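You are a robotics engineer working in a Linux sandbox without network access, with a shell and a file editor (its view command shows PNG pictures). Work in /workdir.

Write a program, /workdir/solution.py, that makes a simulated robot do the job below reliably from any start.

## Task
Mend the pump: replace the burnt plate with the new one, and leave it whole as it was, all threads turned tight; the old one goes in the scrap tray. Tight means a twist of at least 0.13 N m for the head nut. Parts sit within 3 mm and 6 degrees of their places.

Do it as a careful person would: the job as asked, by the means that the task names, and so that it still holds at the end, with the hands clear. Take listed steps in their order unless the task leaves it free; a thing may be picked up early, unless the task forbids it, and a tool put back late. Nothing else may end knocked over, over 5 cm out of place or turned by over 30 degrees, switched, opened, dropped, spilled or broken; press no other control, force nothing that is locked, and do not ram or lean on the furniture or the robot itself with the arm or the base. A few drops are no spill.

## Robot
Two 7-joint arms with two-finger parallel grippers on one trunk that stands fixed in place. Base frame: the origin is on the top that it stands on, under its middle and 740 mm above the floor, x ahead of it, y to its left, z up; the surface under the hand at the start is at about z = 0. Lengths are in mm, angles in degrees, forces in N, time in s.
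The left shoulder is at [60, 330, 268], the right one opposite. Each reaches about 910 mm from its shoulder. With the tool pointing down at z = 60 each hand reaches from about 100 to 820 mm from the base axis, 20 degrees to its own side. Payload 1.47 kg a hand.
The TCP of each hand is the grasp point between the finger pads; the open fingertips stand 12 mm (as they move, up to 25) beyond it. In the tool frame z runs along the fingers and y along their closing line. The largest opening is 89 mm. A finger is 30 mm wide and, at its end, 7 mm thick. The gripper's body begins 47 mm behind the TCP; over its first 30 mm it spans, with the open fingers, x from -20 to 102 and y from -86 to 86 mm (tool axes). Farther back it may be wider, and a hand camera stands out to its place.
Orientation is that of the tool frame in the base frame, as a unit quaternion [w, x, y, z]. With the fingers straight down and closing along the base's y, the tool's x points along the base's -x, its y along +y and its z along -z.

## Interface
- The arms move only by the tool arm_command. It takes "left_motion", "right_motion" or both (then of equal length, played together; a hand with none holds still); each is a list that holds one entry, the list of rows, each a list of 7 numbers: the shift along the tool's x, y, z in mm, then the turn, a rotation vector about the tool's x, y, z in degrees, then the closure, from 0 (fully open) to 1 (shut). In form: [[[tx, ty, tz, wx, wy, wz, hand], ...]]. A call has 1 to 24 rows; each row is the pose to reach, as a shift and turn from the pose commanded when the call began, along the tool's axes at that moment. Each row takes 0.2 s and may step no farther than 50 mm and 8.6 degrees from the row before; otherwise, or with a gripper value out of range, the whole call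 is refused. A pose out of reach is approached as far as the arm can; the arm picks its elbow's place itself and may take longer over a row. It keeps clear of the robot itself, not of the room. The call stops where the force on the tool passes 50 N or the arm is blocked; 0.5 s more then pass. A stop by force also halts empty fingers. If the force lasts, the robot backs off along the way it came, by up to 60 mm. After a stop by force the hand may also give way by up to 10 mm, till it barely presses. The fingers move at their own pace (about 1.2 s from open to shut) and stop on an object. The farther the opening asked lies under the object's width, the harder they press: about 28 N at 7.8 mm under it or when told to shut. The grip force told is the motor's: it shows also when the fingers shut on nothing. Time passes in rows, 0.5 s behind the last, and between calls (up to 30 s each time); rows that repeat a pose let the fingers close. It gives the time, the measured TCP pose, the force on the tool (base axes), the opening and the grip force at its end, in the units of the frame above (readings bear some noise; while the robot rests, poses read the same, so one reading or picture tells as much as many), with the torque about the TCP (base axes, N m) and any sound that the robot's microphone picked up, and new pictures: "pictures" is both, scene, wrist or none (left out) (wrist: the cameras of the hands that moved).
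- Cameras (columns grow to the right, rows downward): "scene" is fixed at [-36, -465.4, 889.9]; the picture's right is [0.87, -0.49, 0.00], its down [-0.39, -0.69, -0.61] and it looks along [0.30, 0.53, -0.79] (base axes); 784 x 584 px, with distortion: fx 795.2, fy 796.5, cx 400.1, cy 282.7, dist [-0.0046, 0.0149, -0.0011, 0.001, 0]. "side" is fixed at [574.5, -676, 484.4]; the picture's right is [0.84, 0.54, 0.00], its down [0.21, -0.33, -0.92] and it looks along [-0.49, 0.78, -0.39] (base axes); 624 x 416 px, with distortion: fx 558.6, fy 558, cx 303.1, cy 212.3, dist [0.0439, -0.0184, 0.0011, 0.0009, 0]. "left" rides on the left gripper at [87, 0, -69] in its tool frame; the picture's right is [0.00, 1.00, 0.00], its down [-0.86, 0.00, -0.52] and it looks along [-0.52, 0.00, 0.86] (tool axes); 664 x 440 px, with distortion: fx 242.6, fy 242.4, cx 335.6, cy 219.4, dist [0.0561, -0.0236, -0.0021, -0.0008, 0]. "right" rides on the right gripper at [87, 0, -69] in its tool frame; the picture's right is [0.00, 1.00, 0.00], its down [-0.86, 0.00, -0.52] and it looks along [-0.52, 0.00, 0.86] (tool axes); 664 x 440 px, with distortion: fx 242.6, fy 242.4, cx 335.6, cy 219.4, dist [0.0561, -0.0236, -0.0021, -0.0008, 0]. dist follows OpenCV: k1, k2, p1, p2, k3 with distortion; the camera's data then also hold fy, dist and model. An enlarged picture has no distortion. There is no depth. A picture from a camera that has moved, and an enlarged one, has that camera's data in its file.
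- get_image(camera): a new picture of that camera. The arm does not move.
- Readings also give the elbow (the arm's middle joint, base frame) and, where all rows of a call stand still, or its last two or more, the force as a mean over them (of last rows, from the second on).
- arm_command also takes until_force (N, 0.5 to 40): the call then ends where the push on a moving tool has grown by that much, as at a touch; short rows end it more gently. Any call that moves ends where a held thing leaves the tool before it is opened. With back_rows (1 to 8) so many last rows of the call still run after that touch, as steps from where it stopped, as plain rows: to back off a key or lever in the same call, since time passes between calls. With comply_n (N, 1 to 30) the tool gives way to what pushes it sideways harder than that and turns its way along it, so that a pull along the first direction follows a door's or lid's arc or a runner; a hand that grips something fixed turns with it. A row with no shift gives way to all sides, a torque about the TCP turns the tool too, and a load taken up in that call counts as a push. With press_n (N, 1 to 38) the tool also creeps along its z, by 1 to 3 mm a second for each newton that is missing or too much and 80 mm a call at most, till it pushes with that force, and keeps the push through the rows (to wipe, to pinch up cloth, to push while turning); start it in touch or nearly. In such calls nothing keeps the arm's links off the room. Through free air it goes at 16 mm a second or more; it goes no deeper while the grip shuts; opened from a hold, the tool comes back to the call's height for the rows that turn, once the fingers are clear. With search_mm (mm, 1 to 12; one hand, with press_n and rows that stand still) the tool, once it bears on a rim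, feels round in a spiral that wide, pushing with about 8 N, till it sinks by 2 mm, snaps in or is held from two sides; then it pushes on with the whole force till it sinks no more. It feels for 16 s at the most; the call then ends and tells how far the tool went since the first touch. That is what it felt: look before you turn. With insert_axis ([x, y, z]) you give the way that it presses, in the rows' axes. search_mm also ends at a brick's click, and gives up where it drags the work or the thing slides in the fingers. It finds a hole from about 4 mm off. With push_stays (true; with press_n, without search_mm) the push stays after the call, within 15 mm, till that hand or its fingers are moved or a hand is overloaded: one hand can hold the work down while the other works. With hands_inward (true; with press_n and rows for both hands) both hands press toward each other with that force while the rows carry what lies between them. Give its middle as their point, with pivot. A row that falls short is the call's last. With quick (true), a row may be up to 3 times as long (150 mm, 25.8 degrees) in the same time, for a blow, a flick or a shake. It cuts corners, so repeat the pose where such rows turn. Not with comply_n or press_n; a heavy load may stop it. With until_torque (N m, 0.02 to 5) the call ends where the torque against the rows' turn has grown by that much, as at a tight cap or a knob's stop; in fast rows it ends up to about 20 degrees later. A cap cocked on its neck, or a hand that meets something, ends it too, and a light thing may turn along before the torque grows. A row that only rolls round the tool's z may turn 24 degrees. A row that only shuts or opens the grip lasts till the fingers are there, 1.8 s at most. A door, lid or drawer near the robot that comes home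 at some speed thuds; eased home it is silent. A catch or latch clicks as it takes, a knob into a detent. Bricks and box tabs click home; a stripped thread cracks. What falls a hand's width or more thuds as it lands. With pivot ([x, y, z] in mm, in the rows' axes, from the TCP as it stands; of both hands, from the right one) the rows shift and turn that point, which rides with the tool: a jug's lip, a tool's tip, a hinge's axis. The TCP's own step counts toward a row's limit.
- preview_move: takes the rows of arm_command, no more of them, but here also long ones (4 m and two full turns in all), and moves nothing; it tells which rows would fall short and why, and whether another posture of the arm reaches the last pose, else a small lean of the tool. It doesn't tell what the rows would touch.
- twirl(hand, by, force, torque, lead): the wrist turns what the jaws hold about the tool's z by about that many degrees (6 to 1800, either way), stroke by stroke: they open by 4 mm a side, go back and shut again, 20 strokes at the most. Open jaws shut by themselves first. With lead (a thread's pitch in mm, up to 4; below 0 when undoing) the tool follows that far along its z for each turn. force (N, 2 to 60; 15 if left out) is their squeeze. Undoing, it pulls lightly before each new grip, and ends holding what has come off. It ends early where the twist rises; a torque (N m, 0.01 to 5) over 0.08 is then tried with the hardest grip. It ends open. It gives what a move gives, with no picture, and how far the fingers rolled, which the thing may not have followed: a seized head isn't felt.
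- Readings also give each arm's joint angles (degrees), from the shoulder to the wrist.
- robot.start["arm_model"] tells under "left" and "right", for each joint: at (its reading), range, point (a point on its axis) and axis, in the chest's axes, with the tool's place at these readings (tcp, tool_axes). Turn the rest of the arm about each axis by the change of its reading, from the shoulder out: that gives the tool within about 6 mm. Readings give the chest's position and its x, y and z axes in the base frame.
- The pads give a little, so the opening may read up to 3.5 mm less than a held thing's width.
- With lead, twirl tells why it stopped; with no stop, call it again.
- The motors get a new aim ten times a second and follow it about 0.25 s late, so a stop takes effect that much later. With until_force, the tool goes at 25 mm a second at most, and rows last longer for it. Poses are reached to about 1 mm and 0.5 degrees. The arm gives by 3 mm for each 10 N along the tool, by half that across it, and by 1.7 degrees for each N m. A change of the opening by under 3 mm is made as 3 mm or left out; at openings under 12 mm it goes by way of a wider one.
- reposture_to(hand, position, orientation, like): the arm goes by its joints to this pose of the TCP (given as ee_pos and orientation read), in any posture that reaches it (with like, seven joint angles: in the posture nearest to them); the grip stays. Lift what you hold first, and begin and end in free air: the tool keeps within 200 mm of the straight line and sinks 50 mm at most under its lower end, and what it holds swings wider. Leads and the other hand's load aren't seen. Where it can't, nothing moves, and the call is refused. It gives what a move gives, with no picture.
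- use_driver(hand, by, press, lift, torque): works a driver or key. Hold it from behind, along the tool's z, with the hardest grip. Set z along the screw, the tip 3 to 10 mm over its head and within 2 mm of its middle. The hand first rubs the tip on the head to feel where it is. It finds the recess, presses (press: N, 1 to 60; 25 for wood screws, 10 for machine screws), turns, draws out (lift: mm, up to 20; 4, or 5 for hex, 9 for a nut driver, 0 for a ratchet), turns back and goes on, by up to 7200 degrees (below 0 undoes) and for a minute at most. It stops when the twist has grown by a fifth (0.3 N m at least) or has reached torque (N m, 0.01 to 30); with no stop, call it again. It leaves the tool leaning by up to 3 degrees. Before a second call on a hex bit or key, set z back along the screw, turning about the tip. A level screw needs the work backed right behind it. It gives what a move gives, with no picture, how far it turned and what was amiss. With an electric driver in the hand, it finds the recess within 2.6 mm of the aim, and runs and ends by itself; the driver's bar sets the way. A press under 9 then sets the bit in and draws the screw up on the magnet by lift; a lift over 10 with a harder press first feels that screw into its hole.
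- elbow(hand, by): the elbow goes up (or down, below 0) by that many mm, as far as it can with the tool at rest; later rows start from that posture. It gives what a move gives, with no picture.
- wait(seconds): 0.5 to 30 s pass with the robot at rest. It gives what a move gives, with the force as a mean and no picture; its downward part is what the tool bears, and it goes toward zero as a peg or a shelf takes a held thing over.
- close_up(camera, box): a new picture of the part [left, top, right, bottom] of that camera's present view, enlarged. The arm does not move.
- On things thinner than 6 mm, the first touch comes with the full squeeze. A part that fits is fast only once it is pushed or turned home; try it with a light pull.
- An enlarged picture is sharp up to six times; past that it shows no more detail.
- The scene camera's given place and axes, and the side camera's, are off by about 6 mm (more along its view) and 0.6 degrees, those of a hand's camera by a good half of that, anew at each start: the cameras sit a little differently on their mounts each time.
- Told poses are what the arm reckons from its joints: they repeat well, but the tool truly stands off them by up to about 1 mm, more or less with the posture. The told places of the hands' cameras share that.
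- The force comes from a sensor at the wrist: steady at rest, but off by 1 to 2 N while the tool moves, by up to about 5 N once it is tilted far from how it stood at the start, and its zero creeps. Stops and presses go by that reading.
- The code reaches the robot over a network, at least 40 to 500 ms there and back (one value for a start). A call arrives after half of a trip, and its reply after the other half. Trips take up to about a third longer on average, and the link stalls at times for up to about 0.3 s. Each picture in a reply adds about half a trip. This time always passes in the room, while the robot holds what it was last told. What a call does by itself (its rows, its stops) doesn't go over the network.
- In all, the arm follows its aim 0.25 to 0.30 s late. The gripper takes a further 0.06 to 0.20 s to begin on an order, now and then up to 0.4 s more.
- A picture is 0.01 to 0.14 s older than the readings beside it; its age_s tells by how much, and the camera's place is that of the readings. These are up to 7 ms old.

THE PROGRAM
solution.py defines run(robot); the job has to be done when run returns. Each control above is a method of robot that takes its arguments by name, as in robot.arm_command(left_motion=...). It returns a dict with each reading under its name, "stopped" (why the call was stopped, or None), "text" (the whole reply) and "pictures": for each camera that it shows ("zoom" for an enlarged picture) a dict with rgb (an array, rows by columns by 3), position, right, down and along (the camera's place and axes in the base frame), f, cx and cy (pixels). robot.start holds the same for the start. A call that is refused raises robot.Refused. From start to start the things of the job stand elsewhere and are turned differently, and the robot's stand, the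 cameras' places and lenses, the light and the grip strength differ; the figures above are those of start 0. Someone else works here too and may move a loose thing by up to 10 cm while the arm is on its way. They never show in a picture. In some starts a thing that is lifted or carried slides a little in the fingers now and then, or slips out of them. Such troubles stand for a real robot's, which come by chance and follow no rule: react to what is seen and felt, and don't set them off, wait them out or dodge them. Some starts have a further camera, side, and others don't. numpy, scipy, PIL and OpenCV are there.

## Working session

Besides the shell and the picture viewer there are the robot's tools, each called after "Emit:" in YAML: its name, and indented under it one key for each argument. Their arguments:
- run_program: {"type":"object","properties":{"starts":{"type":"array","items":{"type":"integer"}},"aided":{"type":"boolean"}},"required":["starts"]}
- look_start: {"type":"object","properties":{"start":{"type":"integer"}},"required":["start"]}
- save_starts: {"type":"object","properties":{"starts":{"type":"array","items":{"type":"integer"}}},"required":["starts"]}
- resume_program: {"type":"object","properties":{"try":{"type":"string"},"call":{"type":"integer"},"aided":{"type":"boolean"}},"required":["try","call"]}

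Start 0 reads:
t: 0.0
left_ee_pos: [382.7, 84.1, 382.1]
left_orientation: [0.0, 0.0, 1.0, 0.0]
left_force: [0.0, 0.0, 0.0]
left_torque: [-0.01, 0.01, 0.0]
left_width: 88.8
left_gripper_force: 0.0
left_joint angles: [42.9, -13.3, -4.8, 105.5, -1.1, 87.7, -141.7]
left_elbow: [51.0, 344.2, 565.0]
right_ee_pos: [389.1, -250.3, 351.2]
right_orientation: [0.0, 0.0, 1.0, 0.0]
right_force: [0.0, 0.0, 0.0]
right_torque: [0.0, 0.0, 0.0]
right_width: 88.8
right_gripper_force: 0.1
right_joint angles: [75.5, -41.1, -41.4, 120.7, -25.8, 92.2, -139.1]
right_elbow: [53.0, -496.9, 515.1]
chest position: [-0.1, -0.2, 267.9]
chest axes: [[1.0, -0.0004, 0.0], [0.0004, 1.0, 0.0], [0.0, 0.0, 1.0]]
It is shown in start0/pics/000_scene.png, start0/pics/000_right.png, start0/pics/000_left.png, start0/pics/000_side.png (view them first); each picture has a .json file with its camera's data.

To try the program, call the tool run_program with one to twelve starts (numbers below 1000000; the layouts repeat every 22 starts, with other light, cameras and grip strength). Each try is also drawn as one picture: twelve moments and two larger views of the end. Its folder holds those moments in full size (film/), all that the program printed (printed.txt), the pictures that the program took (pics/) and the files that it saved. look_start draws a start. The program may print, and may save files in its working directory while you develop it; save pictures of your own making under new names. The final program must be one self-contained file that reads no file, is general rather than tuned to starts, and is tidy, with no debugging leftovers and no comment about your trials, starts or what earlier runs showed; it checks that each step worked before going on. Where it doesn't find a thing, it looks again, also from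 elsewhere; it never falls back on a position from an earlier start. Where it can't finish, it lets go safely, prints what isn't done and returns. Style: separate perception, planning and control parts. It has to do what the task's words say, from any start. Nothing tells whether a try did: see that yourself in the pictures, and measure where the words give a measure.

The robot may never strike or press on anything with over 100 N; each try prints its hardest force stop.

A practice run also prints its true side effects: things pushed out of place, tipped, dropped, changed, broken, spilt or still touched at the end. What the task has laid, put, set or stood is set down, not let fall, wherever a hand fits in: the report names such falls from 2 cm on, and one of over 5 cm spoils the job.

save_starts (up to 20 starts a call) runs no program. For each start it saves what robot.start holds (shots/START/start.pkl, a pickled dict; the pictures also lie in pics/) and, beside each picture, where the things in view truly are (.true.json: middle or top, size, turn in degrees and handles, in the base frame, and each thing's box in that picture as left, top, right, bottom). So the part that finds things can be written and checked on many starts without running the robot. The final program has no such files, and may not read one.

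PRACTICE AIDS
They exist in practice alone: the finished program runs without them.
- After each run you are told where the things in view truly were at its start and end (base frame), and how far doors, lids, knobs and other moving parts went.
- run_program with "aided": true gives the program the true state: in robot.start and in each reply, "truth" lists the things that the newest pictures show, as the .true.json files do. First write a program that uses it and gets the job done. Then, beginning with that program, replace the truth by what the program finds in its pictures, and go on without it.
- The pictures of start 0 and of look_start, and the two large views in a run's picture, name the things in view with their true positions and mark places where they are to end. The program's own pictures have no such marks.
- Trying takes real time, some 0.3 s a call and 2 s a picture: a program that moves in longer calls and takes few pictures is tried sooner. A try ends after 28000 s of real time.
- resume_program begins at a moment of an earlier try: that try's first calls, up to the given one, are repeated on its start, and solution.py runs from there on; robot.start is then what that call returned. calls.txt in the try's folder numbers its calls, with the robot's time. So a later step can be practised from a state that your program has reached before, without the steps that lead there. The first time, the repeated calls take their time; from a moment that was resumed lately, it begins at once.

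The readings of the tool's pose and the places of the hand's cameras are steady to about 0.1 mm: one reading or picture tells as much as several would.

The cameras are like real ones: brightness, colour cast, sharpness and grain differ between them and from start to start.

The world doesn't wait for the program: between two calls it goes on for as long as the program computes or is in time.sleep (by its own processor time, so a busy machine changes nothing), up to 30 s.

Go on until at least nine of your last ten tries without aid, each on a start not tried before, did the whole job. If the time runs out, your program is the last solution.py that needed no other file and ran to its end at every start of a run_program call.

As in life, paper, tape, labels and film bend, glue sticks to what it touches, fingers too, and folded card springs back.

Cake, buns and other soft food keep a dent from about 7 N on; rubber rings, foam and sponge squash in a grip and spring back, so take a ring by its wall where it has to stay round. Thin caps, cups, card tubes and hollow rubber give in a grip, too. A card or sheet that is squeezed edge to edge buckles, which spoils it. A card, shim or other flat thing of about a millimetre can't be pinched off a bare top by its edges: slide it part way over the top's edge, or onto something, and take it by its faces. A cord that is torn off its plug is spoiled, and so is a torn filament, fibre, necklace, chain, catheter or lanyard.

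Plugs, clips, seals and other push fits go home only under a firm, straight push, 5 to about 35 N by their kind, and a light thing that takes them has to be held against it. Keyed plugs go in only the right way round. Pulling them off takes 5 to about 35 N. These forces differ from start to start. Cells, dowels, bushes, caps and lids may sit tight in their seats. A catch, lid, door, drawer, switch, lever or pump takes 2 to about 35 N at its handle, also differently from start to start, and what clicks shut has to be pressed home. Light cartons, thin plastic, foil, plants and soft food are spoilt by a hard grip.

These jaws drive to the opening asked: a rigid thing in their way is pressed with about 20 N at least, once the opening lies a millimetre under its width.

```bash
cd /workdir; ls -laR . | head -50; nproc; free -g; python3 -c "import cv2,scipy,numpy;print(cv2.__version__,scipy.__version__,numpy.__version__)"
```

```text
.:
total 16
drwxr-xr-x  4 agent agent 4096 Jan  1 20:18 .
drwxr-xr-x 22 root  root  4096 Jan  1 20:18 ..
drwxr-xr-x  2 agent agent 4096 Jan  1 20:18 pics
drwxr-xr-x  3 agent agent 4096 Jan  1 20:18 start0

./pics:
total 8
drwxr-xr-x 2 agent agent 4096 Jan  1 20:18 .
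drwxr-xr-x 4 agent agent 4096 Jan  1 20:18 ..

./start0:
total 12
drwxr-xr-x 3 agent agent 4096 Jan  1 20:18 .
drwxr-xr-x 4 agent agent 4096 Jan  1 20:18 ..
drwxr-xr-x 2 agent agent 4096 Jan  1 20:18 pics

./start0/pics:
total 1752
drwxr-xr-x 2 agent agent   4096 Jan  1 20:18 .
drwxr-xr-x 3 agent agent   4096 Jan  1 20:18 ..
-rw-r--r-- 1 agent agent    271 Jan  1  1970 000_left.json
-rw-r--r-- 1 agent agent 387049 Jan  1  1970 000_left.png
-rw-r--r-- 1 agent agent    269 Jan  1  1970 000_right.json
-rw-r--r-- 1 agent agent 380665 Jan  1  1970 000_right.png
-rw-r--r-- 1 agent agent    272 Jan  1  1970 000_scene.json
-rw-r--r-- 1 agent agent 614245 Jan  1  1970 000_scene.png
-rw-r--r-- 1 agent agent    272 Jan  1  1970 000_side.json
-rw-r--r-- 1 agent agent 380947 Jan  1  1970 000_side.png
2
               total        used        free      shared  buff/cache   available
Mem:               3           0           3           0           0           3
Swap:              0           0           0
4.12.0 1.16.1 2.3.5
```

View /workdir/start0/pics/000_scene.png

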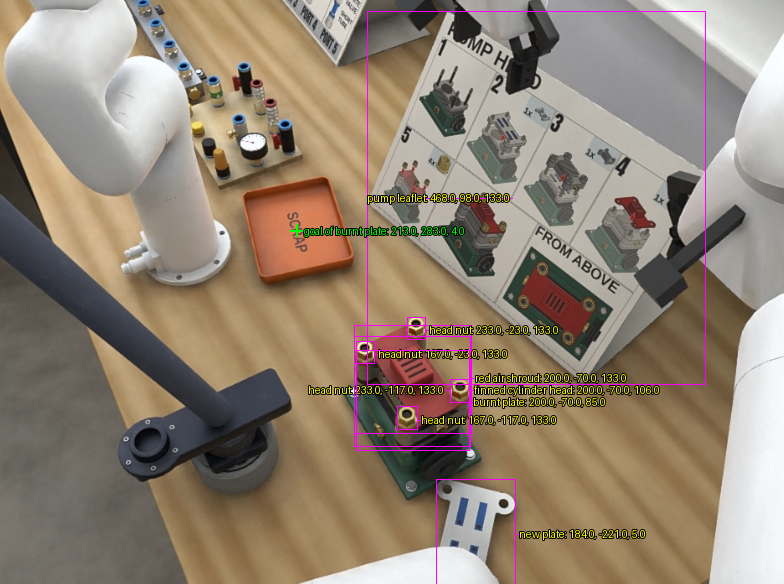

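View /workdir/start0/pics/000_right.png

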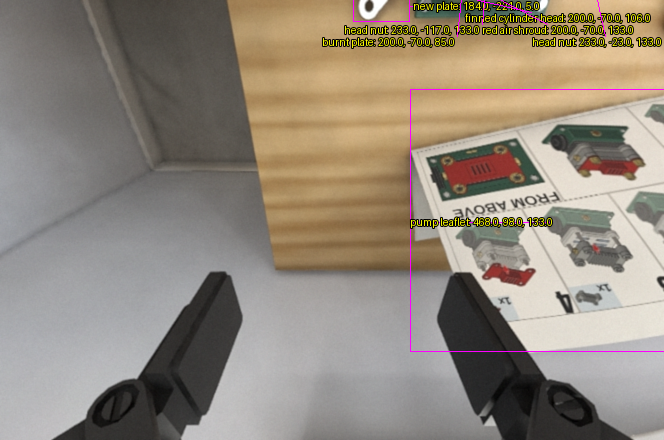

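View /workdir/start0/pics/000_left.png

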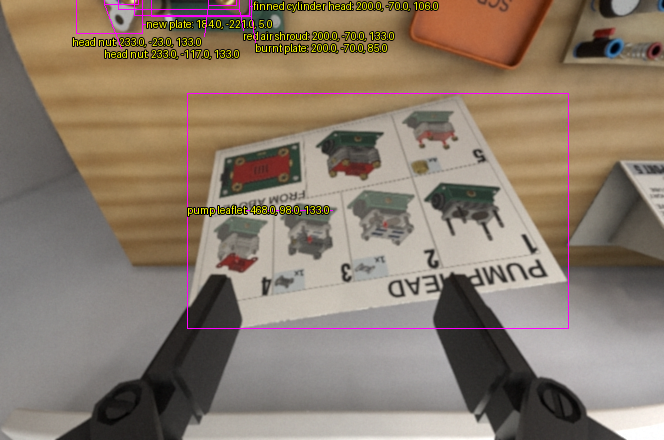

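View /workdir/start0/pics/000_side.png

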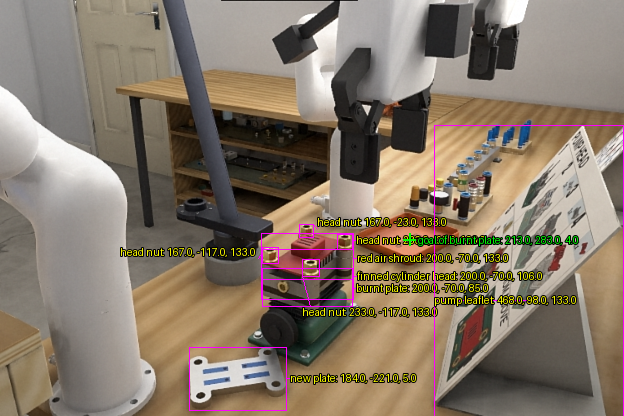

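Emit:
save_starts:
  starts: [0,1,2,3,4,5,6,7,8,9,10,11,12,13,14,15,16,17,18,19]

```text
shots/0: start.pkl, pics/000_scene.true.json, pics/000_right.true.json, pics/000_left.true.json, pics/000_side.true.json
shots/1: start.pkl, pics/000_scene.true.json, pics/000_right.true.json, pics/000_left.true.json, pics/000_side.true.json
shots/2: start.pkl, pics/000_scene.true.json, pics/000_right.true.json, pics/000_left.true.json, pics/000_side.true.json
shots/3: start.pkl, pics/000_scene.true.json, pics/000_right.true.json, pics/000_left.true.json, pics/000_side.true.json
shots/4: start.pkl, pics/000_scene.true.json, pics/000_right.true.json, pics/000_left.true.json, pics/000_side.true.json
shots/5: start.pkl, pics/000_scene.true.json, pics/000_right.true.json, pics/000_left.true.json, pics/000_side.true.json
shots/6: start.pkl, pics/000_scene.true.json, pics/000_right.true.json, pics/000_left.true.json, pics/000_side.true.json
shots/7: start.pkl, pics/000_scene.true.json, pics/000_right.true.json, pics/000_left.true.json, pics/000_side.true.json
shots/8: start.pkl, pics/000_scene.true.json, pics/000_right.true.json, pics/000_left.true.json, pics/000_side.true.json
shots/9: start.pkl, pics/000_scene.true.json, pics/000_right.true.json, pics/000_left.true.json, pics/000_side.true.json
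shots/10: start.pkl, pics/000_scene.true.json, pics/000_right.true.json, pics/000_left.true.json, pics/000_side.true.json
shots/11: start.pkl, pics/000_scene.true.json, pics/000_right.true.json, pics/000_left.true.json, pics/000_side.true.json
shots/12: start.pkl, pics/000_scene.true.json, pics/000_right.true.json, pics/000_left.true.json, pics/000_side.true.json
shots/13: start.pkl, pics/000_scene.true.json, pics/000_right.true.json, pics/000_left.true.json, pics/000_side.true.json
shots/14: start.pkl, pics/000_scene.true.json, pics/000_right.true.json, pics/000_left.true.json, pics/000_side.true.json
shots/15: start.pkl, pics/000_scene.true.json, pics/000_right.true.json, pics/000_left.true.json, pics/000_side.true.json
shots/16: start.pkl, pics/000_scene.true.json, pics/000_right.true.json, pics/000_left.true.json, pics/000_side.true.json
shots/17: start.pkl, pics/000_scene.true.json, pics/000_right.true.json, pics/000_left.true.json, pics/000_side.true.json
shots/18: start.pkl, pics/000_scene.true.json, pics/000_right.true.json, pics/000_left.true.json, pics/000_side.true.json
shots/19: start.pkl, pics/000_scene.true.json, pics/000_right.true.json, pics/000_left.true.json, pics/000_side.true.json
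```

```bash
cd /workdir; cat start0/pics/*.json; ls -R shots | head -40
```

```text
{"position": [297.1, 83.7, 450.6], "right": [-0.0012, 1.0, 0.0015], "down": [0.8557, 0.0002, 0.5174], "along": [0.5174, 0.0019, -0.8557], "f": 242.6, "cx": 335.6, "cy": 219.4, "fy": 242.4, "dist": [0.0561, -0.0236, -0.0021, -0.0008, 0], "model": "radial", "age_s": 0.032}{"position": [301.6, -249.8, 420.6], "right": [-0.0012, 1.0, 0.0018], "down": [0.8553, 0.0, 0.5183], "along": [0.5183, 0.0022, -0.8553], "f": 242.6, "cx": 335.6, "cy": 219.4, "fy": 242.4, "dist": [0.0561, -0.0236, -0.0021, -0.0008, 0], "model": "radial", "age_s": 0.02}{"position": [-36.0, -465.4, 889.9], "right": [0.869, -0.4949, 0.0], "down": [-0.3932, -0.6903, -0.6074], "along": [0.3006, 0.5278, -0.7944], "f": 795.2, "cx": 400.1, "cy": 282.7, "fy": 796.5, "dist": [-0.0046, 0.0149, -0.0011, 0.001, 0], "model": "radial", "age_s": 0.09}{"position": [574.5, -676.0, 484.4], "right": [0.8436, 0.537, 0.0], "down": [0.2085, -0.3276, -0.9215], "along": [-0.4948, 0.7774, -0.3883], "f": 558.6, "cx": 303.1, "cy": 212.3, "fy": 558.0, "dist": [0.0439, -0.0184, 0.0011, 0.0009, 0], "model": "radial", "age_s": 0.064}shots:
0
1
10
11
12
13
14
15
16
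17
18
19
2
3
4
5
6
7
8
9

shots/0:
pics
start.pkl

shots/0/pics:
000_left.json
000_left.png
000_left.true.json
000_right.json
000_right.png
000_right.true.json
000_scene.json
000_scene.png
000_scene.true.json
000_side.json
000_side.png
000_side.true.json
```

```bash
cd /workdir; cat shots/0/pics/000_scene.true.json; echo; python3 -c "
import pickle
s=pickle.load(open('shots/0/start.pkl','rb'))
for k,v in s.items():
    if k=='pictures':
        for c,p in v.items(): print(c,{a:(b if a!='rgb' else b.shape) for a,b in p.items()})
    else: print(k,repr(v))
"
```

```text
{"time_s": 0.0, "things": [{"name": "new plate", "centre": [184.0, -221.0, 5.0], "size": [119.0, 91.0, 10.0], "yaw": -135.0, "tilt": 0, "foot_top_z": [0.0, 10.0], "box": [436, 479, 515, 587]}, {"name": "finned cylinder head", "centre": [200.0, -70.0, 106.0], "size": [130.0, 91.0, 32.0], "yaw": -90.0, "tilt": 0, "foot_top_z": [90.0, 122.0], "box": [354, 336, 470, 446]}, {"name": "red air shroud", "centre": [200.0, -70.0, 133.0], "size": [119.0, 91.0, 22.0], "yaw": -90.0, "tilt": 0, "foot_top_z": [122.0, 144.0], "box": [354, 325, 471, 433]}, {"name": "head nut", "centre": [167.0, -23.0, 133.0], "size": [21.0, 21.0, 15.0], "yaw": -90.0, "tilt": 0, "foot_top_z": [125.0, 140.0], "box": [356, 341, 374, 363]}, {"name": "head nut", "centre": [233.0, -23.0, 133.0], "size": [21.0, 21.0, 15.0], "yaw": -90.0, "tilt": 0, "foot_top_z": [125.0, 140.0], "box": [407, 317, 425, 339]}, {"name": "head nut", "centre": [167.0, -117.0, 133.0], "size": [21.0, 21.0, 15.0], "yaw": -90.0, "tilt": 0, "foot_top_z": [125.0, 140.0], "box": [397, 406, 417, 429]}, {"name": "head nut", "centre": [233.0, -117.0, 133.0], "size": [21.0, 21.0, 15.0], "yaw": -90.0, "tilt": 0, "foot_top_z": [125.0, 140.0], "box": [450, 379, 470, 402]}, {"name":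 "burnt plate", "centre": [200.0, -70.0, 85.0], "size": [119.0, 91.0, 10.0], "yaw": -90.0, "tilt": 0, "foot_top_z": [80.0, 90.0], "box": [356, 350, 469, 450]}, {"name": "scrap", "top": [213.0, 283.0, 4.0], "size": [164.0, 129.0], "yaw": -104.0}, {"name": "pump leaflet", "centre": [468.0, 98.0, 133.0], "size": [420.0, 193.0, 265.0], "yaw": -78.0, "tilt": 0, "foot_top_z": [0.0, 265.0], "box": [367, 11, 705, 384]}]}
stopped None
text 't: 0.0\nleft_ee_pos: [382.7, 84.1, 382.1]\nleft_orientation: [0.0, 0.0, 1.0, 0.0]\nleft_force: [0.0, 0.0, 0.0]\nleft_torque: [-0.01, 0.01, 0.0]\nleft_width: 88.8\nleft_gripper_force: 0.0\nleft_joint angles: [42.9, -13.3, -4.8, 105.5, -1.1, 87.7, -141.7]\nleft_elbow: [51.0, 344.2, 565.0]\nright_ee_pos: [389.1, -250.3, 351.2]\nright_orientation: [0.0, 0.0, 1.0, 0.0]\nright_force: [0.0, 0.0, 0.0]\nright_torque: [0.0, 0.0, 0.0]\nright_width: 88.8\nright_gripper_force: 0.1\nright_joint angles: [75.5, -41.1, -41.4, 120.7, -25.8, 92.2, -139.1]\nright_elbow: [53.0, -496.9, 515.1]\nchest position: [-0.1, -0.2, 267.9]\nchest axes: [[1.0, -0.0004, 0.0], [0.0004, 1.0, 0.0], [0.0, 0.0, 1.0]]'
t 0.0
left_ee_pos [382.7, 84.1, 382.1]
left_orientation [0.0, 0.0, 1.0, 0.0]
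left_force [0.0, 0.0, 0.0]
left_torque [-0.01, 0.01, 0.0]
left_width 88.8
left_gripper_force 0.0
left_joint angles [42.9, -13.3, -4.8, 105.5, -1.1, 87.7, -141.7]
left_elbow [51.0, 344.2, 565.0]
right_ee_pos [389.1, -250.3, 351.2]
right_orientation [0.0, 0.0, 1.0, 0.0]
right_force [0.0, 0.0, 0.0]
right_torque [0.0, 0.0, 0.0]
right_width 88.8
right_gripper_force 0.1
right_joint angles [75.5, -41.1, -41.4, 120.7, -25.8, 92.2, -139.1]
right_elbow [53.0, -496.9, 515.1]
chest position [-0.1, -0.2, 267.9]
chest axes [[1.0, -0.0004, 0.0], [0.0004, 1.0, 0.0], [0.0, 0.0, 1.0]]
scene {'position': array([ -36. , -465.4,  889.9]), 'right': array([ 0.869 , -0.4949,  0.    ]), 'down': array([-0.3932, -0.6903, -0.6074]), 'along': array([ 0.3006,  0.5278, -0.7944]), 'f': 795.2, 'cx': 400.1, 'cy': 282.7, 'fy': 796.5, 'dist': array([-0.0046,  0.0149, -0.0011,  0.001 ,  0.    ]), 'model': 'radial', 'age_s': 0.09, 'rgb': (584, 784, 3)}
right {'position': array([ 301.6, -249.8,  420.6]), 'right': array([-0.0012,  1.    ,  0.0018]), 'down': array([0.8553, 0.    , 0.5183]), 'along': array([ 0.5183,  0.0022, -0.8553]), 'f': 242.6, 'cx': 335.6, 'cy': 219.4, 'fy': 242.4, 'dist': array([ 0.0561, -0.0236, -0.0021, -0.0008,  0.    ]), 'model': 'radial', 'age_s': 0.02, 'rgb': (440, 664, 3)}
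left {'position': array([297.1,  83.7, 450.6]), 'right': array([-0.0012,  1.    ,  0.0015]), 'down': array([8.557e-01, 2.000e-04, 5.174e-01]), 'along': array([ 0.5174,  0.0019, -0.8557]), 'f': 242.6, 'cx': 335.6, 'cy': 219.4, 'fy': 242.4, 'dist': array([ 0.0561, -0.0236, -0.0021, -0.0008,  0.    ]), 'model': 'radial', 'age_s': 0.032, 'rgb': (440, 664, 3)}
side {'position': array([ 574.5, -676. ,  484.4]), 'right': array([0.8436, 0.537 , 0.    ]), 'down': array([ 0.2085, -0.3276, -0.9215]), 'along': array([-0.4948,  0.7774, -0.3883]), 'f': 558.6, 'cx': 303.1, 'cy': 212.3, 'fy': 558.0, 'dist': array([ 0.0439, -0.0184,  0.0011,  0.0009,  0.    ]), 'model': 'radial', 'age_s': 0.064, 'rgb': (416, 624, 3)}
arm_model {'left': {'at': [42.91, -13.27, -4.78, 105.53, -1.09, 87.7, -141.67], 'range': [[-175.0, 175.0], [-116.0, 118.0], [-175.0, 175.0], [-3.0, 181.0], [-175.0, 175.0], [-95.0, 178.0], [-175.0, 175.0]], 'point': [[60.0, 330.0, 0.0], [60.0, 330.0, 0.0], [10.7, 375.8, 285.2], [51.0, 344.3, 297.2], [322.9, 131.5, 360.9], [322.9, 131.5, 360.9], [382.6, 84.4, 263.9]], 'axis': [[0.0, 0.0, -1.0], [0.6809, 0.7324, 0.0], [0.1682, -0.1563, -0.9733], [0.6191, 0.7851, -0.0192], [-0.7841, 0.6193, 0.0402], [0.6198, 0.7848, -0.0001], [0.0001, 0.0001, 1.0]], 'slides': [False, False, False, False, False, False, False], 'tcp': [382.5, 84.4, 114.1], 'tool_axes': [[-1.0, -0.0005, 0.0001], [-0.0005, 1.0, -0.0001], [-0.0001, -0.0001, -1.0]]}, 'right': {'at': [75.5, -41.13, -41.35, 120.72, -25.79, 92.23, -139.14], 'range': [[-175.0, 175.0], [-116.0, 118.0], [-175.0, 175.0], [-3.0, 181.0], [-175.0, 175.0], [-95.0, 178.0], [-175.0, 175.0]], 'point': [[60.0, -330.0, 0.0], [60.0, -330.0, 0.0], [11.7, -516.6, 220.7], [52.8, -496.5, 246.7], [331.6, -299.9, 329.9], [331.6, -299.9, 329.9], [389.1, -250.2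, 233.0]], 'axis': [[0.0, 0.0, 1.0], [-0.9681, 0.2504, 0.0], [-0.1647, -0.6368, 0.7533], [-0.6021, 0.6698, 0.4346], [0.7557, 0.6537, 0.0396], [-0.6542, 0.7563, -0.0001], [0.0006, 0.0004, -1.0]], 'slides': [False, False, False, False, False, False, False], 'tcp': [389.2, -250.1, 83.2], 'tool_axes': [[-1.0, -0.0001, -0.0006], [-0.0001, 1.0, 0.0004], [0.0006, 0.0004, -1.0]]}}
```

Emit:
save_starts:
  starts: [20,21,22,23,24,25,26,27,28,29,30,31,32,33,34,35,36,37,38,39]

```text
shots/20: start.pkl, pics/000_scene.true.json, pics/000_right.true.json, pics/000_left.true.json, pics/000_side.true.json
shots/21: start.pkl, pics/000_scene.true.json, pics/000_right.true.json, pics/000_left.true.json, pics/000_side.true.json
shots/22: start.pkl, pics/000_scene.true.json, pics/000_right.true.json, pics/000_left.true.json, pics/000_side.true.json
shots/23: start.pkl, pics/000_scene.true.json, pics/000_right.true.json, pics/000_left.true.json, pics/000_side.true.json
shots/24: start.pkl, pics/000_scene.true.json, pics/000_right.true.json, pics/000_left.true.json, pics/000_side.true.json
shots/25: start.pkl, pics/000_scene.true.json, pics/000_right.true.json, pics/000_left.true.json, pics/000_side.true.json
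shots/26: start.pkl, pics/000_scene.true.json, pics/000_right.true.json, pics/000_left.true.json, pics/000_side.true.json
shots/27: start.pkl, pics/000_scene.true.json, pics/000_right.true.json, pics/000_left.true.json, pics/000_side.true.json
shots/28: start.pkl, pics/000_scene.true.json, pics/000_right.true.json, pics/000_left.true.json, pics/000_side.true.json
shots/29: start.pkl, pics/000_scene.true.json, pics/000_right.true.json, pics/000_left.true.json, pics/000_side.true.json
shots/30: start.pkl, pics/000_scene.true.json, pics/000_right.true.json, pics/000_left.true.json, pics/000_side.true.json
shots/31: start.pkl, pics/000_scene.true.json, pics/000_right.true.json, pics/000_left.true.json, pics/000_side.true.json
shots/32: start.pkl, pics/000_scene.true.json, pics/000_right.true.json, pics/000_left.true.json, pics/000_side.true.json
shots/33: start.pkl, pics/000_scene.true.json, pics/000_right.true.json, pics/000_left.true.json, pics/000_side.true.json
shots/34: start.pkl, pics/000_scene.true.json, pics/000_right.true.json, pics/000_left.true.json, pics/000_side.true.json
shots/35: start.pkl, pics/000_scene.true.json, pics/000_right.true.json, pics/000_left.true.json, pics/000_side.true.json
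shots/36: start.pkl, pics/000_scene.true.json, pics/000_right.true.json, pics/000_left.true.json, pics/000_side.true.json
shots/37: start.pkl, pics/000_scene.true.json, pics/000_right.true.json, pics/000_left.true.json, pics/000_side.true.json
shots/38: start.pkl, pics/000_scene.true.json, pics/000_right.true.json, pics/000_left.true.json, pics/000_side.true.json
shots/39: start.pkl, pics/000_scene.true.json, pics/000_right.true.json, pics/000_left.true.json, pics/000_side.true.json
```

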